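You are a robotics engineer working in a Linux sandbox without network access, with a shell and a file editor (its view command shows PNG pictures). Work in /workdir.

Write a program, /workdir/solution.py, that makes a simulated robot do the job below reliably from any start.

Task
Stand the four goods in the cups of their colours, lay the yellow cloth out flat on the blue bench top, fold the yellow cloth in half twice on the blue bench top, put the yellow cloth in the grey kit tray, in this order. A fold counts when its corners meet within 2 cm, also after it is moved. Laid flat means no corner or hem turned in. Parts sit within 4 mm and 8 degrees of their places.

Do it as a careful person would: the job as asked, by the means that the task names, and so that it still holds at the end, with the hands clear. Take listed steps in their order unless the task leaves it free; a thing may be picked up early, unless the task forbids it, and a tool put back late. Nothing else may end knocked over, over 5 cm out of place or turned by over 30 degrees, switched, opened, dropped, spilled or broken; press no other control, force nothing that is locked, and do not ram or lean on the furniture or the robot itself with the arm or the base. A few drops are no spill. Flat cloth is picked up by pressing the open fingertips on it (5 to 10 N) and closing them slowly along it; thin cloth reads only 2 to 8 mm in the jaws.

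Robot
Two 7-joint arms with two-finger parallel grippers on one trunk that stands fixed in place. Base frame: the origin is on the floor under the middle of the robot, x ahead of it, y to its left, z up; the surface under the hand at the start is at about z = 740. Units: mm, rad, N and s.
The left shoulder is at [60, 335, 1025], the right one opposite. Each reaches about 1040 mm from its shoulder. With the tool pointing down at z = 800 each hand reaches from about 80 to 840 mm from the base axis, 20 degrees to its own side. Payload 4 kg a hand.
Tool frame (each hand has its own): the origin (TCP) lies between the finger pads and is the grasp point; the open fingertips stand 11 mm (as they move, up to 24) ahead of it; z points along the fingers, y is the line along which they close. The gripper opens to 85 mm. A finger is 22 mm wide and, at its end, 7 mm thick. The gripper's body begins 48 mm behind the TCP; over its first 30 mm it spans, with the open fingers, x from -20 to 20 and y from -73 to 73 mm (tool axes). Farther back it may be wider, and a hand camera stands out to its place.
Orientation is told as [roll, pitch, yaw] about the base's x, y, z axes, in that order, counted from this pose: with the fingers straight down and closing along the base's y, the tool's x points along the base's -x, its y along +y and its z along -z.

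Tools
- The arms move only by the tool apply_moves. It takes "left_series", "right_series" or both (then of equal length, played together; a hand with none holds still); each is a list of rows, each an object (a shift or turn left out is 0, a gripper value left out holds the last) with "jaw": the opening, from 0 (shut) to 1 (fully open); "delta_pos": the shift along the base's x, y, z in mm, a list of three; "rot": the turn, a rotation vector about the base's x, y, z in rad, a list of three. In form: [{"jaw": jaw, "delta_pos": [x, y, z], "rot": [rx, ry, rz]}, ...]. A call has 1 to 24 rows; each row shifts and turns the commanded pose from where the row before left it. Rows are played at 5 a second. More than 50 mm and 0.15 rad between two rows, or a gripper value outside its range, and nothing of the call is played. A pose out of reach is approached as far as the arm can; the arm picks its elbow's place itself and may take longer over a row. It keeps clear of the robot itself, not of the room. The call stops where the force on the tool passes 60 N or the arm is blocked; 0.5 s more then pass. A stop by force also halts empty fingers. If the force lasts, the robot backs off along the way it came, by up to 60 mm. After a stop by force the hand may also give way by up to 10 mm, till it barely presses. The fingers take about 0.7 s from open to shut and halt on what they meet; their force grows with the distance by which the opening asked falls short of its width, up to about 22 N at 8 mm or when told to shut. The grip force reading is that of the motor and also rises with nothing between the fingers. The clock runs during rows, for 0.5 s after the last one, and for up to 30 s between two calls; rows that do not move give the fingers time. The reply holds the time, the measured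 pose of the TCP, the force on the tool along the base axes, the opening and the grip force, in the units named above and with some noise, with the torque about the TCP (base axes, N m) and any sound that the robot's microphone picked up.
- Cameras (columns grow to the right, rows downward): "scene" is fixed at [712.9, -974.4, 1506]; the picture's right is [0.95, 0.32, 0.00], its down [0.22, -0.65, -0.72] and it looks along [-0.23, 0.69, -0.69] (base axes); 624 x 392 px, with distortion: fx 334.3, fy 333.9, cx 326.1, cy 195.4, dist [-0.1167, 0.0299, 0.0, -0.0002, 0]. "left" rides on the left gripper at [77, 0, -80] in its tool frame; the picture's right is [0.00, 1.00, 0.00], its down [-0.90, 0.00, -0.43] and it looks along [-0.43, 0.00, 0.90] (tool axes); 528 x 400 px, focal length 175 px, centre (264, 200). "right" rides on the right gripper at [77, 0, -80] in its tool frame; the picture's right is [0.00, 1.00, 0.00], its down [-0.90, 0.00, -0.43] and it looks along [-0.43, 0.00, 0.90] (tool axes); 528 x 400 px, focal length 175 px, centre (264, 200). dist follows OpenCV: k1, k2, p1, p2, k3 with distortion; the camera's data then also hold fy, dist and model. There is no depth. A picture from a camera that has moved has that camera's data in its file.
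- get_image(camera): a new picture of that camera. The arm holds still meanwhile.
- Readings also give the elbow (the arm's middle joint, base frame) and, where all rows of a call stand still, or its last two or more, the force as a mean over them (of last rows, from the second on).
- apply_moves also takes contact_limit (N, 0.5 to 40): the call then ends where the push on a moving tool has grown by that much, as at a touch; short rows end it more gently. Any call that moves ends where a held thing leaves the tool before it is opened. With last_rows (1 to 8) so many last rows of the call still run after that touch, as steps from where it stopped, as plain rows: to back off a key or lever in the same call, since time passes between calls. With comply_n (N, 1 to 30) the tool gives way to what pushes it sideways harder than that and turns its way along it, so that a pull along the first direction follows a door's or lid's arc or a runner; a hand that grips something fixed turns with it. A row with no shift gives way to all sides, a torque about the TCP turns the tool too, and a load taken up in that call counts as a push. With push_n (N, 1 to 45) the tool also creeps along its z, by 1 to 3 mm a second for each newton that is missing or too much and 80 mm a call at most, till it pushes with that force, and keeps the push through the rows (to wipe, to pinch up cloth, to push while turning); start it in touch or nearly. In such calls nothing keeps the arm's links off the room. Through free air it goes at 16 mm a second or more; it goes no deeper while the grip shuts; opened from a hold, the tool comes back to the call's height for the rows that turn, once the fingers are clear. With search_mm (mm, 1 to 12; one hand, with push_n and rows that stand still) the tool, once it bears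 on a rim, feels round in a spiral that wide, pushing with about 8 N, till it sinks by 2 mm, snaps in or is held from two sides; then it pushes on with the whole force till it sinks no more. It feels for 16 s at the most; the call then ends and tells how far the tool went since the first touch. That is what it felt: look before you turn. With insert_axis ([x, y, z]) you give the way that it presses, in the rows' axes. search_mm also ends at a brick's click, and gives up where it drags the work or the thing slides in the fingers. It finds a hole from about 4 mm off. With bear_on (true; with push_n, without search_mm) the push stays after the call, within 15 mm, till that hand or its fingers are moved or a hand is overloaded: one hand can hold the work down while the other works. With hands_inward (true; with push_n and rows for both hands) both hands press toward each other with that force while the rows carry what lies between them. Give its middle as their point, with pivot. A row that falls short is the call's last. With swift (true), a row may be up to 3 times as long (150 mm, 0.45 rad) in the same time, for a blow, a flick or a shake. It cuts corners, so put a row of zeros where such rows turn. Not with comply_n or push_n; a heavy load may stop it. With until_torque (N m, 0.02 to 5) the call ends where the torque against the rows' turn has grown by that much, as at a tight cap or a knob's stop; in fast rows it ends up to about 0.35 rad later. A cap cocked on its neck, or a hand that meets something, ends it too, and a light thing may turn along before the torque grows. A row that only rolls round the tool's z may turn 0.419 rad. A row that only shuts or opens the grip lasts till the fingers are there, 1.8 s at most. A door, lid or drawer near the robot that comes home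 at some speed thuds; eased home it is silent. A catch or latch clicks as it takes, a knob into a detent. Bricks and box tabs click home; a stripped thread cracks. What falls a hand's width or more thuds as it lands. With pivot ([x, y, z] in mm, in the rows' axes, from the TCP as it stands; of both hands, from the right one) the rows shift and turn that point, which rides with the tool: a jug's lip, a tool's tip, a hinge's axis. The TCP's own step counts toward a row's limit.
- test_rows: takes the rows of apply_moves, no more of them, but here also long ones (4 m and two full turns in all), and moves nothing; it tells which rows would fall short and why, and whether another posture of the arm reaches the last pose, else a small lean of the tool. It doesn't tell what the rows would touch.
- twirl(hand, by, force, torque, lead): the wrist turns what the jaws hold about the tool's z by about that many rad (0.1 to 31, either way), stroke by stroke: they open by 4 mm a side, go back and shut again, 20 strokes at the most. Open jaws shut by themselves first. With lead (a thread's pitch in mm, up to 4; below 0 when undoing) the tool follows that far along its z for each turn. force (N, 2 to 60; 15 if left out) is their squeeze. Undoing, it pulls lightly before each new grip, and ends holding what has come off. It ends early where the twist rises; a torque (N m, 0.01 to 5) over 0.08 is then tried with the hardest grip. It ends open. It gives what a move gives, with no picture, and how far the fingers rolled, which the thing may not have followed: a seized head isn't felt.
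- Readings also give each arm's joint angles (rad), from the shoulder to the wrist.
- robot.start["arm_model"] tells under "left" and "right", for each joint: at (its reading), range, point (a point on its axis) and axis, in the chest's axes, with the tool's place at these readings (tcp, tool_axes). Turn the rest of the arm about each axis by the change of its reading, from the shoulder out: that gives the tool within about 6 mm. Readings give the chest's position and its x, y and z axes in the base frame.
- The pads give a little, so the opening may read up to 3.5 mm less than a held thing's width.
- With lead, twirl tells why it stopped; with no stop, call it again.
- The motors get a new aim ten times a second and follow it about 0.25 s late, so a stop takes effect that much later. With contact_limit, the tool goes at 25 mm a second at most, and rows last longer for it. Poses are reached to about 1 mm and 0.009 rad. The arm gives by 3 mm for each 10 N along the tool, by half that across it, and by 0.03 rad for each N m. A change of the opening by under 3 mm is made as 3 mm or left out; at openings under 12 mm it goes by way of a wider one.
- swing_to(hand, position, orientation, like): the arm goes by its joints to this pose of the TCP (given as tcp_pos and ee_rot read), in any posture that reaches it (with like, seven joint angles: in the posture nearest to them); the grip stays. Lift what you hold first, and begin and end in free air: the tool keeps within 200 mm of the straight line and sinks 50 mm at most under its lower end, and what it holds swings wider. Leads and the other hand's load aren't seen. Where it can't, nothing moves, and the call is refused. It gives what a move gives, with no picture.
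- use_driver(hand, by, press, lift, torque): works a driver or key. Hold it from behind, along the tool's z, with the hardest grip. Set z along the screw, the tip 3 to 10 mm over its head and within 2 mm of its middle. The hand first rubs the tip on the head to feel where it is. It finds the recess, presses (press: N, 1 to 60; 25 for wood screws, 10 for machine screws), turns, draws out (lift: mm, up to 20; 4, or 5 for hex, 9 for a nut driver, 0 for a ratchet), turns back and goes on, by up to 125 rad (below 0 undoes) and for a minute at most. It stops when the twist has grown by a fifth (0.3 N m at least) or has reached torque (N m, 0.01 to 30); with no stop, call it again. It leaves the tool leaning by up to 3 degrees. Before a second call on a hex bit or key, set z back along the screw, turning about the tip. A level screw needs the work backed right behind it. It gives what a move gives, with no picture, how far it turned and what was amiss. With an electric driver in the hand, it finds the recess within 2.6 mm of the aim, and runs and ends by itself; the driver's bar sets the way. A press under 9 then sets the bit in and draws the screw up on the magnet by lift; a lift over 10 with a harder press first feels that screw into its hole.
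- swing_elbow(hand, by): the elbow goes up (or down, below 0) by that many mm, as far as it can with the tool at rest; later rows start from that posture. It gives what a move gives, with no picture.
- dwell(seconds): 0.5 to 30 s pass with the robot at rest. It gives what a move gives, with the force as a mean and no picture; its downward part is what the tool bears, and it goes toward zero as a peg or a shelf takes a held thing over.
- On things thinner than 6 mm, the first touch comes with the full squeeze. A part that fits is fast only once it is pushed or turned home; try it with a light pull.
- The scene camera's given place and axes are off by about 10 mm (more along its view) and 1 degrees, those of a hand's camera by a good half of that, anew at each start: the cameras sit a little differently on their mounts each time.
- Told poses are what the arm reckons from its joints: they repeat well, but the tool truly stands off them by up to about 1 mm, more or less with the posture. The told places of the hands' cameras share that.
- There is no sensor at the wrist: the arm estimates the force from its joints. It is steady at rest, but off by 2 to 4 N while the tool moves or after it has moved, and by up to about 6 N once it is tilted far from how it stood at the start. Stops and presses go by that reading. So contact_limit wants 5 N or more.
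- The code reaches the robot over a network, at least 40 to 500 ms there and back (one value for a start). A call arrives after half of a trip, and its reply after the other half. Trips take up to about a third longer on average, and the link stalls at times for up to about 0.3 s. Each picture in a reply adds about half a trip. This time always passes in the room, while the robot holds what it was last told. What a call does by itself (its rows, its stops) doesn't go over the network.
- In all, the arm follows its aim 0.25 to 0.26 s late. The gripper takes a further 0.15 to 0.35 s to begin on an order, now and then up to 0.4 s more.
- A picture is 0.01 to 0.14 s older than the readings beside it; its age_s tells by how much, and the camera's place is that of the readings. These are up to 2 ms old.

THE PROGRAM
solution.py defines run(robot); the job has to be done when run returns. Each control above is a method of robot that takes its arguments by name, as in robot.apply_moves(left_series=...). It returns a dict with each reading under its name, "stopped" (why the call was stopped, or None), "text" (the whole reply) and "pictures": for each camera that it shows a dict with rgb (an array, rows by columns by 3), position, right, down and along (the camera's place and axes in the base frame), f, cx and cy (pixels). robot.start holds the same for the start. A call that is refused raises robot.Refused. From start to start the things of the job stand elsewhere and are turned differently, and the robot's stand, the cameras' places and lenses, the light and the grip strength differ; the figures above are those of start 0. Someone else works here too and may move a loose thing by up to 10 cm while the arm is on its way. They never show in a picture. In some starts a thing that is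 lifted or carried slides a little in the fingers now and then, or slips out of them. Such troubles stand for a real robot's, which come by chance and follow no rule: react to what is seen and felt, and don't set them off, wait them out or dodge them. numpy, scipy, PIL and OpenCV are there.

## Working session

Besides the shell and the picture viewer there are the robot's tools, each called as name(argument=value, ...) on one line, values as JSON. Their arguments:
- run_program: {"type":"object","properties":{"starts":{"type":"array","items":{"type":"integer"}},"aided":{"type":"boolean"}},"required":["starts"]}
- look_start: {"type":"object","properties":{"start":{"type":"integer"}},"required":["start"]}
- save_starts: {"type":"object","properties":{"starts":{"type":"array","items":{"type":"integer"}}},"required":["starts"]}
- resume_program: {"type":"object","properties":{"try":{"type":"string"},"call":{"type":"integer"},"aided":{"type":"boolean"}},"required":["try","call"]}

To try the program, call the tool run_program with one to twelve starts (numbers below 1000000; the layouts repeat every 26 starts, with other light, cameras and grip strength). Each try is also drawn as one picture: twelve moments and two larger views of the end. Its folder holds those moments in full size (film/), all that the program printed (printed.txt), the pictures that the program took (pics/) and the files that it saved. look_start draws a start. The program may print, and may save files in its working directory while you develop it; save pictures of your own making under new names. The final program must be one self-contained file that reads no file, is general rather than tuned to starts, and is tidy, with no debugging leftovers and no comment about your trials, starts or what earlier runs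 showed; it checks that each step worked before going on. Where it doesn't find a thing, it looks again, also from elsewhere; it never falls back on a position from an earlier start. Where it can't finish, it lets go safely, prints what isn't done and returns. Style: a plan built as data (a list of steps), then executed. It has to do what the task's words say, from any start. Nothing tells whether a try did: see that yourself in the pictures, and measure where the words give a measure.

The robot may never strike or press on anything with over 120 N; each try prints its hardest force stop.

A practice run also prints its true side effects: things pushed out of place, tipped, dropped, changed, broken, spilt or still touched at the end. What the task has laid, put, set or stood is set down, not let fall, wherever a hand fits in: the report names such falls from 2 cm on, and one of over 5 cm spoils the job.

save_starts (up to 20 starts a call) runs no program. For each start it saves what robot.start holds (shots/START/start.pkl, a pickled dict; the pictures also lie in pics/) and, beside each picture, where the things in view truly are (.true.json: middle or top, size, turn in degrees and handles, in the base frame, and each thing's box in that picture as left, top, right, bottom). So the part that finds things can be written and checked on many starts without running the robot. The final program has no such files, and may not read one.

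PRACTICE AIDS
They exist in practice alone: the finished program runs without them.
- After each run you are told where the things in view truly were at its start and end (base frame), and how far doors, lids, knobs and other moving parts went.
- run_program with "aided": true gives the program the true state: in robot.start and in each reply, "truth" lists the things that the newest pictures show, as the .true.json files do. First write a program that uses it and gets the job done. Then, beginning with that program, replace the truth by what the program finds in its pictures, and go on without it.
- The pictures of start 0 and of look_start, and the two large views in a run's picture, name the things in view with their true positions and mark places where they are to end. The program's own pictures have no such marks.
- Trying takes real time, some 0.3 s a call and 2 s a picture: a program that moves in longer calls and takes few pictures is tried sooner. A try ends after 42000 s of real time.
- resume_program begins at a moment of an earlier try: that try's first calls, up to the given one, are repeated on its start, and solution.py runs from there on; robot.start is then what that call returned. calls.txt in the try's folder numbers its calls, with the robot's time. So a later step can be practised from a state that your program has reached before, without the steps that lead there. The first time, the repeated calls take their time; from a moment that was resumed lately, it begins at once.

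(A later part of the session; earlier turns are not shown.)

```bash
cd /workdir; cat src/76_fold.py
```

```text
# ---------------------------------------------------------------- folding the cloth and stowing it

# Both layers of the folded cloth are taken by their faces, at a corner that sticks out over the bench's near edge.
# How the cloth lies for that: its length, how far the corner sticks out (any farther and it droops),
# by how much the cloth is turned, so that the other near corner stays on the bench, and how deep the fingers take it.
Offer = namedtuple("Offer", "length overhang skew bite")
HALVED = Offer(CLOTH, 28.0, -0.26, 21.0)
QUARTERED = Offer(CLOTH / 2, 33.0, -0.5, 26.0)
SLOPE = 0.9        # the right hand lies this far over, with its fingers pointing left
SLOPING_PLACE = np.array([470.0, -330.0])    # here it can be laid over and set upright without its wrist passing straight
# The way of the hands in the second fold: share of the distance, height, share of the half turn, slack between them.
ARCH = [(0.03, 22, 0.03, 3), (0.15, 65, 0.2, 8), (0.33, 102, 0.38, 12), (0.5, 115, 0.52, 12),
        (0.68, 102, 0.66, 12), (0.84, 68, 0.82, 8), (0.95, 32, 0.97, 4), (1.0, 14, 1.0, 2)]
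# The way of the hand into the tray: distance from its end, height over the floor, share of the tilt for hanging.
DESCENT = [(215, 255, 1.0), (210, 205, 1.0), (150, 175, 1.0), (90, 125, 0.9), (40, 70, 0.6), (12, 30, 0.2), (0, 11, 0.0)]


class Sheet(namedtuple("Sheet", "near_open far_open far_crease near_crease")):
    """The corners of folded cloth that lies with its last crease on the left."""

    @classmethod
    def seen(cls, job):
        side, axis = job.crease, -across(job.crease)
        return cls(*(job.cloth.tips[job.cloth.corner_toward(a * axis + b * side)] for a, b in ((-1, -1), (1, -1), (1, 1), (-1, 1))))

    @classmethod
    def planned(cls, job, y, offer):
        corner, axis = np.array([job.bench.near - offer.overhang, y]), along(offer.skew)
        return cls(*(corner + a * offer.length * axis + b * CLOTH / 2 * across(axis) for a, b in ((0, 0), (1, 0), (1, 1), (0, 1))))

    @property
    def axis(self):
        return unit(self.far_open + self.far_crease - self.near_open - self.near_crease)

    @property
    def middle(self):
        return np.mean(self, 0)

    def bite(self, bench, offer):
        """Where the tip of the finger under the overhanging corner belongs."""
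        x = bench.near - 16
        return np.array([x, self.near_open[1] + (x - self.near_open[0]) * np.tan(heading(self.axis)) + offer.bite])

    def crease_grip(self, bench, outline=None):
        """One finger stands on the cloth while the other sweeps the crease up against it."""
        side = across(self.axis)
        point = self.near_crease + max(16.0, (bench.near + 9 - self.near_crease[0]) / self.axis[0]) * self.axis
        if outline:
            offsets = outline.points - point
            point = point + side * (offsets[np.abs(offsets @ self.axis) < 11] @ side).max()
        return Grip(point + (16 - VAR["bitel"]) * side, heading(self.axis) + np.pi, 32.0, -16 * side)


def aslant(tip, jaw, yaw=np.pi, way=np.pi / 2, slope=SLOPE):
    """The pose with the fingers sloping down toward a heading, and the tip of the lower finger's pad at tip."""
    rot = tool(yaw, 0.0, slope * along(way))
    return Pose(tip + jaw / 2 * rot[:, 1] * np.sign(rot[2, 1]) - fingertip(jaw) * rot[:, 2], rot, jaw)


def check_folds(outline, length):
    """Layers that do not lie on each other make the outline too large or ragged, and crumpled ones too small."""
    excess = np.sort(np.linalg.norm(np.roll(outline.tips, -1, 0) - outline.tips, axis=1)) - np.repeat([CLOTH / 2, length], 2)
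    debug("size?", outline.spread, excess, outline.corner_gaps, outline.raggedness)
    if excess.max() > 16 or excess.min() < -25 or outline.corner_gaps.max() > 17:
        raise Spoilt("the folds are uneven")


def plan_first_fold(job):
    """The lift by both ends of the cloth's middle line, or None if the arms cannot make it. The half that comes
    to lie below has the longer way round the bend at the fingers, and gets an allowance for it."""
    sides = np.roll(job.cloth.frame, -1, 0) - job.cloth.frame
    opening = min(38.0 + 20 * job.missed_folds, 78.0)
    grips = side_grips(job.cloth, int(abs(sides[0, 1]) > abs(sides[1, 1])), 0.5, 12.0, opening)
    hold, lay, comfort = best_hold(job, grips, lambda _: plan_drags(job, CLOTH, (CLOTH - opening) / 2 + 15, [15]))
    hold = Hold({hand: grip._replace(xy=grip.xy + 2 * across(along(hold.heading))) for hand, grip in hold.grips.items()})
    return Lift("fold", hold, lay) if comfort >= 0 else None


def fold_once(job):
    """Lift the cloth so that it hangs in two equal halves, lay it down like that, and check its new size."""
    lift = is_square(job.cloth) and plan_first_fold(job)
    if not lift:
        raise Spoilt("the cloth does not lie ready")
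    _, hold, lay = lift
    debug_hold(hold, lay)
    if not pinch(job, hold):
        job.missed_folds += 1
        raise Spoilt("the fingers missed the cloth")
    hold = Hold({hand: grip._replace(xy=job.arms.tip(hand)[:2]) for hand, grip in hold.grips.items()})
    hang_and_lay(job, hold, lay)
    open_hands(job, dict.fromkeys(HANDS, 28 * lay.direction), 50.0)
    job.go({hand: Pose(job.arms.pos(hand) + at(SIDE[hand] * 50 * along(lay.heading), 50.0)) for hand in HANDS})
    job.cloth_place, job.crease = lay.end - 55 * lay.direction, lay.direction
    look_at_cloth(job, "folded")
    check_folds(job.cloth, CLOTH)


def slide_path(job, grips, goal, angle):
    """The poses of hands that press on the cloth while its middle goes to the goal and it turns by the angle."""
    middle = job.cloth.middle
    return [{hand: reaching(hand, at(middle + share * (goal - middle) + turned(grip.xy - middle, share * angle), BENCH_Z + 7),
                            grip.yaw + share * angle, grip.opening, level=True) for hand, grip in grips.items()}
            for share in np.linspace(0, 1, 2 + int(abs(angle) / 0.27))]


def plan_slide(job, goals, angle):
    """The goal, preferably the first, and the path that suit the arms best. Long cloth buckles if one hand turns it
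    or pushes much of it ahead, so it is turned by two hands and slid by its leading part."""
    def comfort(option):
        goal, path = option
        corners = goal + turned(job.cloth.frame - middle, angle)
        limits = [60.0 + 10 * ("left" in path[0]), 3 * clearance(job, [*path[0].values(), *path[-1].values()]),
                  3 * cloth_room(job, corners + [60, 0]).min() + 80]
        limits += [roll_room(hand, [poses[hand] for poses in path]) for hand in path[0]]
        limits += [2 * arm_gap(poses) for poses in path if len(poses) == 2]
        return min(limits) - 200 * max(slant(pose) for poses in path for pose in poses.values()) - 0.05 * norm(goal - goals[0])

    middle, axis, long = job.cloth.middle, across(job.crease), job.cloth.spread > 0.37
    if long and angle:
        spots = [dict(zip(HANDS, (middle + reach * axis, middle - reach * axis))) for reach in (102, -102)]
    else:
        spots = [{hand: middle + long * 40 * (unit(goals[0] - middle) @ axis) ** 3 * axis} for hand in HANDS]
    holds = [{hand: Grip(xy, heading(job.crease) + flip, 76.0) for (hand, xy), flip in zip(spot.items(), flips)}
             for spot in spots for flips in itertools.product((0, np.pi), repeat=len(spot))]
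    return max(((goal, slide_path(job, grips, goal, angle)) for goal in goals for grips in holds), key=comfort)


def slide_cloth(job, goals, angle):
    """Press open fingertips on the folded cloth and slide it, as it is, to one of the goals, turning it by the angle."""
    job.cloth_place, path = plan_slide(job, goals, angle)
    hands = list(path[0])
    approach(job, path[0], path[-1])
    job.go({**dict.fromkeys(hands, Pose()), "rows": 6}, push_n=VAR["slide"])
    debug("slide from", [job.arms.tip(hand) for hand in hands], job.cloth_place)
    sunk = {hand: (job.arms.tip(hand)[2] - BENCH_Z - 7) * UP for hand in hands}
    job.go(*({**{hand: Pose(pose.pos + sunk[hand], pose.rot) for hand, pose in poses.items()}, "step": 15, "rows": 3}
             for poses in path[1:]), {}, push_n=VAR["slide"])
    job.draw_back({hand: Pose(job.arms.pos(hand) + 60 * UP) for hand in hands})
    look_at_cloth(job, "turned")
    job.crease = job.cloth.side_point(job.cloth.side_toward(-turned(job.crease, 0.9 * angle)))[1]


def present_corner(job, offer, comfort):
    """Slide the cloth until its open corner overhangs the bench's edge, at the place that the function comfort rates best."""
    goal = max((Sheet.planned(job, y, offer) for y in np.arange(0.0, 260, 10)), key=comfort)
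    for _ in range(6):
        check_folds(job.cloth, offer.length)
        sheet = Sheet.seen(job)
        angle, shift = wrap(offer.skew - heading(sheet.axis)), goal.near_open - sheet.near_open
        debug("present", angle, shift, comfort(goal))
        if abs(angle) > 0.12:
            places = [goal.middle + [x, y] for x in (25, 75, 125) for y in (0, -40)]
            slide_cloth(job, places, np.clip(angle + np.copysign(0.04, angle), -1.9, 1.9))
        elif abs(shift[0]) > 4 or abs(shift[1]) > 15:
            slide_cloth(job, [job.cloth.middle + shift + 3 * unit(shift)], 0.0)
        else:
            return sheet
    raise Trouble("the cloth could not be slid to the bench's edge")


def take_corner(job, bite):
    """Pass the right hand's lower finger under the overhanging corner from the side, and shut the fingers on it."""
    tip = at(bite, BENCH_Z)
    beside, before, under = (aslant(tip + [-7, y, z], VAR["w"]) for y, z in ((-55, 30), (-55, -VAR["deep"]), (-3, -VAR["deep"])))
    high = above(beside)
    job.go(*job.travel("right", high._replace(pos=at(SLOPING_PLACE, high.pos[2]))),
           {"right": Pose(np.maximum(high.pos, [420, -np.inf, 0]))}, {"right": high})
    job.go({"right": beside}, {"right": before, "step": 15}, {"right": under, "step": 12},
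           {"right": aslant(tip + [-4, -2, -8], VAR["w"]), "step": 10},
           *({"right": aslant(tip + 2 * UP, jaw), "step": 8} for jaw in np.linspace(VAR["w"] - 10, 0.0, 5)), {"rows": 4})
    debug_look(job, "right", "taken")
    if "right" not in holding(job):
        raise Trouble("the fingers missed the corner")


def leave_corner(job, rise):
    """Open the right hand without moving its lower finger, and draw that finger out, level or rising by the rise."""
    rot = job.arms.rot("right")
    here, back = job.arms.pos("right") + 7 * rot[:, 1] * np.sign(rot[2, 1]), -unit(rot[:2, 2])
    debug_look(job, "right", "down")
    job.go({"right": Pose(here, None, job.arms.opening("right") + 14)}, {"rows": 3})
    job.draw_back({"right": Pose(here + at((30 - 0.4 * rise) * back, rise)), "step": 10})
    job.draw_back({"right": Pose(here + at(35 * back, 90.0))})
    job.go(job.rise("right"))


def arch_legs(job, sheet, starts):
    """The legs on which the hands take the near corners from these places over to the far ones, turning them upside down."""
    side, skew = across(sheet.axis), heading(sheet.axis)
    trips = {}
    for hand, (near, far) in zip(HANDS, ((sheet.near_crease, sheet.far_crease), (sheet.near_open, sheet.far_open))):
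        trips[hand] = (near + far - 2 * starts[hand]) @ unit(far - near) * unit(far - near)
    legs = []
    for share, height, rolled, slack in ARCH:
        slack *= VAR["slack"]
        left, right = (at(starts[hand] + share * trips[hand] - SIDE[hand] * slack / 2 * side, BENCH_Z + height) for hand in HANDS)
        legs.append({"left": reaching("left", left + 2 * UP, skew + (1 + 0.9 * rolled) * np.pi, 0.0, -VAR["splay"] * min(3 * share, 1) * side),
                     "right": aslant(right, 0.0, np.pi - rolled * (np.pi - 2 * skew), np.pi / 2 + 2 * rolled * skew), "step": 20})
    return legs


def corner_comfort(job, sheet, offer):
    """How well the right hand can take the overhanging corner; of good places, those nearer to the tray are better."""
    poses = [aslant(at(sheet.bite(job.bench, offer) + [0, y], BENCH_Z), 50.0) for y in (-55, 0)]
    room = cloth_room(job, np.array(sheet) + [offer.overhang + 40, 0]).min()
    return min(15.0, 3 * room, 3 * clearance(job, poses), *(ease("right", pose.pos, pose.rot) for pose in poses)) - 0.02 * sheet.near_open[1]


def arch_comfort(job, sheet):
    grip = sheet.crease_grip(job.bench)
    legs = arch_legs(job, sheet, {"left": grip.xy + grip.draw, "right": sheet.bite(job.bench, HALVED)})
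    poses = [leg[hand] for leg in legs for hand in HANDS]
    return min(corner_comfort(job, sheet, HALVED), 3 * clearance(job, poses), *(ease(hand, *leg[hand][:2]) + 30 for leg in legs for hand in HANDS))


def fold_again(job):
    """Take both near corners, carry them over and lay them on the far ones."""
    sheet = present_corner(job, HALVED, lambda sheet: arch_comfort(job, sheet))
    side = across(sheet.axis)
    if not pinch(job, Hold({"left": sheet.crease_grip(job.bench, job.cloth)})):
        raise Trouble("the fingers missed the crease")
    take_corner(job, sheet.bite(job.bench, HALVED))
    job.go(*arch_legs(job, sheet, {hand: job.arms.tip(hand)[:2] for hand in HANDS}), {})
    if len(holding(job)) < 2:
        raise Spoilt("the cloth slipped out of the fingers")
    debug_look(job, "left", "down")
    here = job.arms.pos("left")
    job.go({"left": Pose(here + at(16 * side, -3.0), None, 36.0), "rows": 3}, {})
    job.draw_back({"left": Pose(here + at((18 + VAR["flop"]) * side, -3.0)), "step": 10})
    job.draw_back({"left": Pose(here + at((28 + VAR["flop"]) * side, 90.0))})
    leave_corner(job, 3.0)
    job.go({"right": Pose(at(SLOPING_PLACE, job.arms.pos("right")[2]))})
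    job.cloth_place, job.crease = sheet.middle + CLOTH / 4 * sheet.axis, -sheet.axis
    look_at_cloth(job, "folded")
    check_folds(job.cloth, CLOTH / 2)


def stow_legs(job, sheet, yaw):
    """The legs on which the right hand lifts the folded cloth by its corner and lays it in the tray with its axis at the yaw."""
    tip, by = sheet.bite(job.bench, QUARTERED), yaw - heading(sheet.axis)
    diagonal, length = unit(sheet.far_crease - tip), norm(sheet.far_crease - tip)
    end = job.tray.point(CLOTH_BAY, 0) + turned(tip - sheet.middle + [0, 12], by)
    way = [(tip + ahead * diagonal, BENCH_Z + height, tilt, 0.0, slope)
           for ahead, height, tilt, slope in ((15, 40, 0.7, SLOPE), (70, 130, 1.4, 0.75), (130, length + 60, 1.2, VAR["tray"]))]
    way += [(end + back * length / 195 * turned(diagonal, by), TRAY_FLOOR_Z + height, tilt, by, VAR["tray"]) for back, height, tilt in DESCENT]
    return [{"right": reaching("right", at(xy, z), np.pi + angle, 0.0,
                               turned(slope * along(np.pi / 2) - VAR["tilt"] * tilt * diagonal, angle)), "step": 25}
            for xy, z, tilt, angle, slope in way]


def stow_comfort(job, legs):
    poses = [leg["right"] for leg in legs]
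    return min(roll_room("right", poses), 3 * clearance(job, poses[3:]) + 30, *(ease("right", pose.pos, pose.rot) for pose in poses))


def carry_to_tray(job):
    """Take the folded cloth by its four corners together, lift it and lay it in the tray's bay."""
    sheet = present_corner(job, QUARTERED, lambda sheet: corner_comfort(job, sheet, QUARTERED))
    job.shift(PARKED)
    find_tray(job)
    quarter = job.tray.yaw - np.pi / 2 * np.round(job.tray.yaw / (np.pi / 2))
    legs = max((stow_legs(job, sheet, quarter + k * np.pi / 2) for k in (0, 2, 1, -1)), key=lambda legs: min(stow_comfort(job, legs), 0))
    debug("stow comfort", stow_comfort(job, legs))
    take_corner(job, sheet.bite(job.bench, QUARTERED))
    job.go(*legs[:4], {"rows": 3})
    debug_look(job, "right left", "hanging")
    if "right" not in holding(job):
        raise Spoilt("the cloth slipped out of the fingers")
    job.cloth_place = job.tray.point(CLOTH_BAY, 0)
    job.go(*legs[4:], {})
    leave_corner(job, 28.0)


def stow_cloth(job):
    """Put the folded cloth in the tray, and check that all of it lies there, still folded."""
    if job.tray.distance(job.cloth.middle) > 0:
        carry_to_tray(job)
    bay = job.tray.point(CLOTH_BAY, 0)
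    outline, _ = trace_cloth(job.look_from("right", viewpoint("right", bay, 930.0, facing("right", bay, 0.5))), TRAY_FLOOR_Z + 5)
    debug_tell(job, "stowed", outline)
    if not outline or job.tray.distance(outline.points).max() > 0:
        raise Spoilt("the cloth is not all in the tray")
    check_folds(outline, CLOTH / 2)
```

```bash
cd /workdir; cat src/70_cloth_seen.py src/72_cloth_hands.py
```

```text
# ---------------------------------------------------------------- the cloth's outline

CLOTH = 315.0    # side of the square cloth
SPACING = 2.0    # between the points of an outline


def cross(a, b):
    return a[..., 0] * b[..., 1] - a[..., 1] * b[..., 0]


class Outline:
    """The cloth's silhouette on a level surface, as evenly spaced points that run anticlockwise."""

    def __init__(self, points):
        points = gaussian_filter1d(points, 0.8, axis=0, mode="wrap")
        area = cross(points, np.roll(points, -1, 0)).sum() / 2
        loop = np.r_[points, points[:1]][::int(np.sign(area))]
        run = np.r_[0, np.cumsum(np.linalg.norm(np.diff(loop, axis=0), axis=1))]
        self.points = np.stack([np.interp(np.arange(0, run[-1], SPACING), run, loop[:, k]) for k in (0, 1)], 1)
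        self.area = abs(float(area))
        moments = cv2.moments(self.points.astype(np.float32))
        self.middle = np.array([moments["m10"], moments["m01"]]) / moments["m00"]

    @property
    def spread(self):
        """The share of the cloth's full area that it covers."""
        return self.area / CLOTH ** 2

    def angles(self, arm):
        """The inner angle at every point, between the points that far before and after it."""
        steps = int(arm / SPACING)
        before, after = (np.roll(self.points, shift, 0) - self.points for shift in (steps, -steps))
        return np.arctan2(cross(after, before), (after * before).sum(1)) % (2 * np.pi)

    @cached_property
    def corners(self):
        """Indices of the points where the outline bends sharply outward."""
        angles = (self.angles(10.0) + self.angles(24.0) + self.angles(44.0)) / 3
        return np.flatnonzero((angles == minimum_filter1d(angles, 17, mode="wrap")) & (angles < 2.5))

    def between(self, first, last):
        """The points from one index on to another."""
        return self.points[(first + np.arange((last - first) % len(self.points) + 1)) % len(self.points)]

    def depth(self, xy):
        """How far a point lies inside the outline."""
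        return cv2.pointPolygonTest(self.points.astype(np.float32), tuple(map(float, xy)), True)

    @cached_property
    def frame(self):
        """The four corners, anticlockwise, of the quadrilateral whose sides fit the outline best."""
        corners = cv2.boxPoints(cv2.minAreaRect(self.points.astype(np.float32))).astype(float)
        corners = corners[::int(np.sign(cross(corners[1] - corners[0], corners[2] - corners[1])))]
        for _ in range(3):
            sides = np.roll(corners, -1, 0) - corners
            offsets = self.points[:, None] - corners
            nearest = np.abs(cross(sides, offsets) / np.linalg.norm(sides, axis=1)).argmin(1)
            shares = (offsets * sides).sum(2) / (sides ** 2).sum(1)
            lines = []
            for k in range(4):
                points = self.points[(nearest == k) & (np.abs(shares[:, k] - 0.5) < 0.42)]
                points = points if len(points) > 5 else corners[[k, (k + 1) % 4]]
                lines.append(cv2.fitLine(points.astype(np.float32), cv2.DIST_L1, 0, 0.01, 0.01).reshape(2, 2))
            if any(abs(cross(lines[k - 1][0], lines[k][0])) < 0.5 for k in range(4)):
                break
            corners = np.array([p + u * cross(q - p, v) / cross(u, v)
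                                for (u, p), (v, q) in zip(lines[-1:] + lines, lines)], float)
        return corners

    @cached_property
    def tips(self):
        """The frame's corners, moved to where they just enclose the outline close by."""
        tips = []
        for k, corner in enumerate(self.frame):
            normals = np.array([across(unit(self.frame[k - 1] - corner)), across(unit(corner - self.frame[(k + 1) % 4]))])
            close = self.points[np.linalg.norm(self.points - corner, axis=1) < self.corner_gaps[k] + 20]
            tips.append(np.linalg.solve(normals, (close @ normals.T).max(0)))
        return np.array(tips)

    @property
    def sides(self):
        return np.linalg.norm(np.roll(self.frame, -1, 0) - self.frame, axis=1)

    @property
    def corner_gaps(self):
        """How far the outline stays from each corner of its frame."""
        return np.linalg.norm(self.points[:, None] - self.frame, axis=2).min(0)

    def corner_toward(self, way):
        """The index of the frame's corner that lies farthest in a direction."""
        return int(np.argmax(self.frame @ way))

    def side_toward(self, way):
        """The index of the frame's side, and of its first corner, that faces a direction."""
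        return int(np.argmax(cross(way, np.roll(self.frame, -1, 0) - self.frame)))

    def side_point(self, k, share=0.5):
        """The place on the outline at a share of the way along the frame's side k, and the inward direction there."""
        a, b, c, d = np.roll(self.frame, -k, 0)
        point = a + share * (b - a)
        inward = unit(d + share * (c - d) - point)
        offsets = self.points - point
        close = (np.abs(cross(offsets, inward)) < 30) & (offsets @ inward < 60)
        return point + inward * (np.median(offsets[close] @ inward) if close.any() else 0.0), inward

    @property
    def raggedness(self):
        """The greatest distance from the outline to its frame."""
        frame = self.frame.astype(np.float32)
        return max(abs(cv2.pointPolygonTest(frame, tuple(point), True)) for point in self.points)


def trace_cloth(view, level=BENCH_Z + 2):
    """The outline of the largest yellow patch in a picture (or None), and whether all of it shows."""
    count, labels, stats, _ = cv2.connectedComponentsWithStats(cv2.morphologyEx(view.mask("yellow"), cv2.MORPH_CLOSE, disc(1)))
    if count < 2 or stats[1:, cv2.CC_STAT_AREA].max() < 300:
        return None, False
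    patch = (labels == 1 + stats[1:, cv2.CC_STAT_AREA].argmax()).astype(np.uint8)
    pixels, normals = view.outline(patch)
    if len(pixels) < 30:
        return None, False
    beyond = pixels + 4 * normals
    fingers = (sample(view.hsv[..., 1], beyond) < 0.2) & (beyond[:, 1] > 0.55 * view.size[1])
    whole = view.inside(cv2.findNonZero(patch)[:, 0], 5).all() and fingers.sum() < 4
    return Outline(view.on_level(pixels, level)), bool(whole)


def bluntness(view, outline, k):
    """How far the cloth's border in a close picture stays from where the edges at the outline's corner k would meet."""
    corner = outline.frame[k]
    points = view.on_level(view.outline(view.mask("yellow"))[0], BENCH_Z + 2)
    points = points[np.linalg.norm(points - corner, axis=1) < 90]
    lines = []
    for j in (1, -1):
        edge = unit(outline.frame[(k + j) % 4] - corner)
        near = points[(np.abs((points - corner) @ edge - 36) < 20) & (np.abs(cross(edge, points - corner)) < 14)]
        if len(near) < 10:
            return max(outline.corner_gaps[k], 12.0)
        lines.append((np.median(cross(edge, near - corner)), edge))
    offsets, edges = zip(*lines)
    meeting = corner + np.linalg.solve([across(edge) for edge in edges], offsets)
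    outward = -unit(edges[0] + edges[1])
    return float(((meeting - points) @ outward).min())
# ---------------------------------------------------------------- handling the cloth

# The fingers close across the yaw, from the opening, while the hand shifts by the level vector draw.
# The hand leans away from the other one by the splay.
Grip = namedtuple("Grip", "xy yaw opening draw splay", defaults=(np.zeros(2), 0.0))
# A place on the hands' way: the middle between them, their height, the heading from the right hand to the left one,
# and how many mm a row they go there.
Stop = namedtuple("Stop", "middle height heading step", defaults=(25,))


class Lay(namedtuple("Lay", "stops direction over_edge")):
    """The way on which hanging cloth is laid down, the direction in which it is pulled at the end,
    and whether it is drawn over the bench's edge."""

    @property
    def end(self):
        return self.stops[-1].middle

    @property
    def heading(self):
        return self.stops[-1].heading


STAND_FRONT = 160.0    # the robot's own stand reaches this far ahead
PUSH = 7.0             # newtons with which the fingertips press on the cloth

PARKED = {"left": Pose(np.array([470.0, 360.0, 950.0]), tool(np.pi), JAW_MAX),
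          "right": Pose(np.array([460.0, -450.0, 950.0]), tool(-2.6), JAW_MAX)}
RETREATS = {"left": [(0, 0, 0), (-170, 10, 50), (130, 10, 200)], "right": [(0, 0, 0), (-100, -260, 30)]}


def reaching(hand, tip, yaw, jaw=0.0, splay=np.zeros(2), level=False):
    """The pose with the fingertips at tip, leant from or toward the shoulder as far as the arm requires;
    if level, only in the way that keeps both fingertips at one height."""
    outward = unit((tip - SHOULDER[hand])[:2]) if posture(hand, tip, FINGERS_DOWN).span > 450 else along(np.pi)
    if level:
        outward = along(yaw) * np.copysign(1.0, along(yaw) @ outward)
    poses = []
    for lean in np.arange(0.0, 0.6 if level else 1.2, 0.04):
        rot = tool(yaw, 0.0, splay + lean * outward)
        pose = Pose(tip - rot[:, 2] * fingertip(jaw), rot, jaw)
        arm = posture(hand, pose.pos, rot)
        slack = min(714 - arm.span, arm.span - 290, 200 * (1.88 - arm.bend), 200 * (arm.bend - 0.33))
        if slack > 0:
            return pose
        poses.append((slack - 20 * lean, pose))
    return max(poses, key=lambda option: option[0])[1]


def slant(pose):
    return float(np.arccos(np.clip(-pose.rot[2, 2], -1, 1)))


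def overhead(xy, distance):
    """A pose from which the left hand's camera sees what lies round xy, clear of its own fingers."""
    outward = xy - SHOULDER["left"][:2]
    xy = xy + max(380 - norm(outward), 0) * unit(outward)
    for lean in np.arange(0.0, 0.7, 0.05):
        rot = tool(np.pi, 0.0, lean * unit(outward))
        pose = Pose(at(xy, BENCH_Z) - rot @ np.array([77 - 0.1 * distance, 0, distance - 80]), rot, JAW_MAX)
        if ease("left", pose.pos, rot) > 0:
            break
    return pose


def look_at_cloth(job, label="seen"):
    """Find the whole outline of the cloth, first where it is expected and then along the bench."""
    job.unwind()
    bench, xy, outline = job.bench, job.cloth_place, None
    places = [np.array([(bench.near + bench.far) / 2 - 60, bench.left - y]) for y in (300, 550, 750)]
    for distance in (420, 460, 500, 500, 500, 500):
        xy = np.clip(xy, [300, -200], [720, bench.left - 200])
        job.shift(with_parked({"left": overhead(xy, distance)}))
        outline, whole = trace_cloth(job.look("left"))
        if whole or not outline and not places:
            break
        xy = outline.middle if outline else places.pop(0)
    if not outline:
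        raise Trouble("the cloth was not found")
    job.cloth, job.cloth_place = outline, outline.middle
    debug_tell(job, label, job.cloth)


def cloth_room(job, points):
    """How far points lie inside the part of the bench where the hands can work on the cloth."""
    cups = np.array([job.tray.cup(colour) for colour in CUPS])
    to_cups = np.linalg.norm(points[..., None, :] - cups, axis=-1).min(-1)
    return np.min([(job.bench.margins(points) - [20, 60, 12, 130]).min(-1), job.tray.distance(points) - 40, to_cups - 95], 0)


def clearance(job, poses):
    """How far the hands in these poses stay from the tray, the goods and the walls, less a margin."""
    points = job.obstacles()
    return min(min(hand_gap(pose, points[np.linalg.norm(points - pose.pos, axis=1) < 220]), job.wall_gap(pose) - 10) - 8
               for pose in poses)


def plan_landings(job, angles, span, width, length, travels, signs=(1, -1), wish=None):
    """Lays with these headings that have room on the bench, those that are easiest to reach first. They pull the
    cloth along while lowering it, at first so gently that the bench draws its lower edge back. The function wish
    adds costs for the places where they might end."""
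    bench = job.bench
    ends = np.stack(np.meshgrid(np.arange(max(bench.near, 255), bench.far, 10.0), np.arange(-200, 420, 10.0)), -1).reshape(-1, 2)
    border = np.array([(a, b) for a in np.linspace(0, 1, 6) for b in np.linspace(-0.5, 0.5, 5) if a in (0, 1) or abs(b) == 0.5])
    options = []
    for angle, sign, travel in itertools.product(angles, signs, travels):
        line, direction = along(angle), sign * across(along(angle))
        # The cloth's lower edge first touches the bench some way after the start.
        swept = ends[:, None] + (15 - border[:, :1] * (0.9 * travel + 15)) * direction + border[:, 1:] * width * line
        cost = 4 * np.maximum(-cloth_room(job, swept).min(1), 0) + 0.6 * (max(travels) - travel) + 100 * abs(angle - angles[0])
        for hand, (back, most) in itertools.product(HANDS, ((0, 690), (0.8 * travel, 760), (travel, 820))):
            tips = ends - back * direction + SIDE[hand] * span / 2 * line
            distance = np.linalg.norm(tips - SHOULDER[hand][:2], axis=1)
            cost += (0.5 * np.maximum(distance - most, 0) + 0.03 * distance) * (1 if span else 0.3)
            cost += 0.5 * np.maximum(400 - distance, 0) + 2 * np.maximum(260 - tips[:, 0], 0)
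            cost += 4 * np.maximum(138 - bench.margins(tips)[:, 1], 0)
        if wish:
            cost += wish(ends, direction)
        knee = 0.7 * length
        bend = min(1.15 * knee, 0.62 * travel)
        way = [(travel, length + 15, 40), (bend, knee, 25), ((bend + 25) / 2, knee / 2 + 14, 25), (25, 25, 25), (0, 11, 15)]
        stops = [Stop(ends[cost.argmin()] - back * direction, height, angle, step) for back, height, step in way]
        options.append((cost.min(), Lay(stops, direction, False)))
    return [lay for _, lay in sorted(options, key=lambda option: option[0])]


def plan_drags(job, width, length, margins):
    """Lays that lower the cloth in front of the bench and draw it up over the edge, which keeps it taut all the way,
    until it lies a margin inside."""
    near, lays = job.bench.near, []
    drop = near - min(50.0, (near - STAND_FRONT) / 2)
    swept = np.array([(x, y) for x in np.linspace(near + 20, near + length + 30, 10) for y in (-width / 2, width / 2)])
    lanes = [y for y in np.arange(0.0, 400, 10) if cloth_room(job, swept + [0, y]).min() > -10]
    for y, margin in itertools.product(lanes[:7:6], margins):
        end = near + length + margin
        way = [(drop, length + 15, 40), (drop, length - 50, 25), (near - 5, 30, 30), (end - 15, 16, 20), (end, 11, 20)]
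        lays.append(Lay([Stop(np.array([x, y]), height, np.pi / 2, step) for x, height, step in way], along(0.0), True))
    return lays


class Hold:
    """Grips for one hand or both, and the poses in which the hands carry the cloth by them."""

    def __init__(self, grips):
        self.grips, self.slack = grips, 0.0
        tips = {hand: grip.xy + grip.draw for hand, grip in grips.items()}
        line = tips["left"] - tips["right"] if len(grips) == 2 else np.zeros(2)
        self.middle, self.span = np.mean(list(tips.values()), 0), norm(line)
        self.heading = np.pi / 2 + wrap(heading(line) - np.pi / 2)

    def poses(self, stop, wider=0.0):
        reach = (self.span + self.slack + wider) / 2 * along(stop.heading)
        return {hand: reaching(hand, at(stop.middle + SIDE[hand] * reach, BENCH_Z + stop.height),
                               grip.yaw + stop.heading - self.heading, 0.0,
                               -SIDE[hand] * grip.splay * along(stop.heading), level=stop.height < 28)
                for hand, grip in self.grips.items()}

    def leg(self, stop, wider=0.0):
        return {**self.poses(stop, wider), "step": stop.step}

    def open_poses(self, height):
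        return {hand: reaching(hand, at(grip.xy, BENCH_Z + height), grip.yaw, grip.opening,
                               -SIDE[hand] * grip.splay * along(self.heading), level=True)
                for hand, grip in self.grips.items()}

    def comfort(self, job, lay):
        """How well the arms can take these grips and make the lay with them; below 0 they cannot."""
        first, taken = lay.stops[0], self.open_poses(5)
        aloft = [self.poses(Stop((self.middle + first.middle) / 2, 150, (self.heading + first.heading) / 2)),
                 self.poses(first._replace(height=200))]
        low = [self.poses(stop) for stop in lay.stops if stop.height <= 30]
        comforts = [ease(hand, pose.pos, pose.rot) for poses in [taken] + low for hand, pose in poses.items()]
        comforts += [3 * clearance(job, poses.values()) for poses in (taken, aloft[1], low[0], low[-1])]
        comforts += [roll_room(hand, [poses[hand] for poses in [taken] + aloft + low]) for hand in self.grips]
        if len(self.grips) == 2:
            others = [hovering(taken), self.poses(Stop(self.middle, 60, self.heading))]
            comforts += [2 * arm_gap(poses) for poses in [taken, low[0], low[-1]] + aloft + others]
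        return min(comforts) + 0.02 * np.minimum(comforts, 150).mean()


def best_hold(job, grips, lays_for):
    """Share two grips out to the hands, or give one to the left, and turn each hand the way that suits it best.
    Returns the hold, the first of its lays that the arms can make, and their comfort."""
    options = []
    for order in itertools.permutations(grips):
        hold = Hold(dict(zip(HANDS, order)))
        if abs(hold.heading - np.pi / 2) > 1.9:
            continue
        flipped = [Hold({hand: grip._replace(yaw=grip.yaw + flip) for hand, grip, flip in zip(HANDS, order, flips)})
                  for flips in itertools.product((0, np.pi), repeat=len(grips))]
        for lay in lays_for(hold)[:8]:
            options.append(max(((each, lay, each.comfort(job, lay)) for each in flipped), key=lambda option: option[2]))
            if options[-1][2] > 0:
                break
    return max(options, key=lambda option: (option[2] > 0 and option[1].over_edge, option[2]))


def holding(job):
    return [hand for hand in HANDS if 0.7 < job.arms.opening(hand) < 18]


def hovering(poses):
    """The poses raised over the goods, with the hands a little farther apart."""
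    return {hand: pose._replace(pos=pose.pos + [0, 30 * SIDE[hand] * (len(poses) - 1), 145]) for hand, pose in poses.items()}


def with_parked(poses, *later):
    """These poses, and for a hand that has none a place out of the other's way, also at its later poses."""
    def gap(parked):
        return min(70.0, *(arm_gap({**parked, **each}) for low in (poses, *later) for each in (low, hovering(low))))

    places = [{hand: PARKED[hand]._replace(pos=PARKED[hand].pos + retreat)}
              for hand in HANDS if hand not in poses for retreat in RETREATS[hand]]
    return {**max(places, key=gap, default={}), **poses}


def approach(job, poses, *later):
    """Bring the hands from above to just over these poses, and park a hand that has none."""
    job.shift({**with_parked(poses, *later), **hovering(poses)})
    job.go({hand: pose._replace(pos=pose.pos + 40 * UP) for hand, pose in poses.items()},
           {**{hand: pose._replace(pos=pose.pos + 11 * np.sin(slant(pose)) * UP) for hand, pose in poses.items()}, "step": 15})


def pinch(job, hold):
    """Press the open fingertips on the cloth and close them along it. Returns whether all grips took;
    if not, the hands let go."""
    arms, grips = job.arms, hold.grips
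    approach(job, hold.open_poses(5 + (TRAY_FLOOR_Z - BENCH_Z) * (job.tray.distance(hold.middle) < 0)))
    rows = int(np.ceil(max(grip.opening for grip in grips.values()) / 13))
    if arms.move(*({hand: Pose(arms.pos(hand) + share * at(grip.draw, 0.0), None, (1 - share) * grip.opening)
                    for hand, grip in grips.items()} for share in np.minimum(np.arange(rows + 3) / rows, 1)), push_n=PUSH):
        arms.move({**{hand: Pose(jaw=0.0) for hand in grips}, "rows": 4}, push_n=PUSH)
    debug("pinched", [arms.opening(hand) for hand in grips], [round(arms.tip(hand)[2]) for hand in grips])
    if set(holding(job)) == set(grips):
        return True
    open_hands(job, {hand: -at(grip.draw, 0.0)[:2] for hand, grip in grips.items()}, 50.0)
    return False


def hang_and_lay(job, hold, lay):
    """Lift the cloth until it hangs free, and lay it down."""
    first = lay.stops[0]
    legs = [hold.leg(Stop(hold.middle, 27, hold.heading), -hold.slack)]
    for share in np.linspace(0, 1, 5)[1:]:
        stop = Stop(hold.middle + share ** 2 * (first.middle - hold.middle), 50 + (first.height - 50) * min(1.5 * share, 1),
                    hold.heading + share * (first.heading - hold.heading), first.step)
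        legs.append(hold.leg(stop, (share - 1) * hold.slack))
    job.overhang = lay.over_edge
    for part in (legs + [{"rows": 4}], map(hold.leg, lay.stops[1:])):
        job.go(*part)
        if set(holding(job)) != set(hold.grips):
            raise Trouble("the cloth slipped out of the fingers")
    job.overhang = False


def open_hands(job, shifts, opening):
    """Open the fingers while the hands shift by their level vectors, and lift them off."""
    here = {hand: job.arms.pos(hand) for hand in shifts}
    legs = [{hand: Pose(here[hand] + share * at(shift, 0.0), None, share * opening) for hand, shift in shifts.items()}
            for share in (1 / 3, 2 / 3, 1, 1)]
    job.go(*legs)
    job.draw_back({**{hand: Pose(here[hand] + at(1.3 * shift, 70.0)) for hand, shift in shifts.items()}, "step": 24})


def free_hands(job):
    """Set down whatever cloth the hands still hold, where the bench is clear, and open them."""
    hands = holding(job)
    empty = [hand for hand in HANDS if hand not in hands]
    if empty:
        job.arms.move({hand: Pose(jaw=45.0) for hand in empty}, {}, {hand: job.rise(hand)[hand] for hand in empty})
    if hands:
        job.arms.move({"left": Pose(), **{hand: PARKED[hand] for hand in empty}})
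        hold = Hold({hand: Grip(job.arms.tip(hand)[:2], yaw_of(job.arms.rot(hand)), 0.0, splay=0.15) for hand in hands})
        height = max(job.arms.tip(hands[0])[2] - BENCH_Z, 250.0 * job.overhang)
        if height > 70:
            lay = plan_landings(job, [np.pi / 2], 200, 300, height, [300], [1])[0]
            job.arms.move(*(hold.leg(stop._replace(heading=hold.heading)) for stop in [Stop(hold.middle, height, 0.0)] + lay.stops))
        open_hands(job, {hand: np.zeros(2) for hand in hands}, 45.0)
    job.overhang = False
    job.unwind()
```

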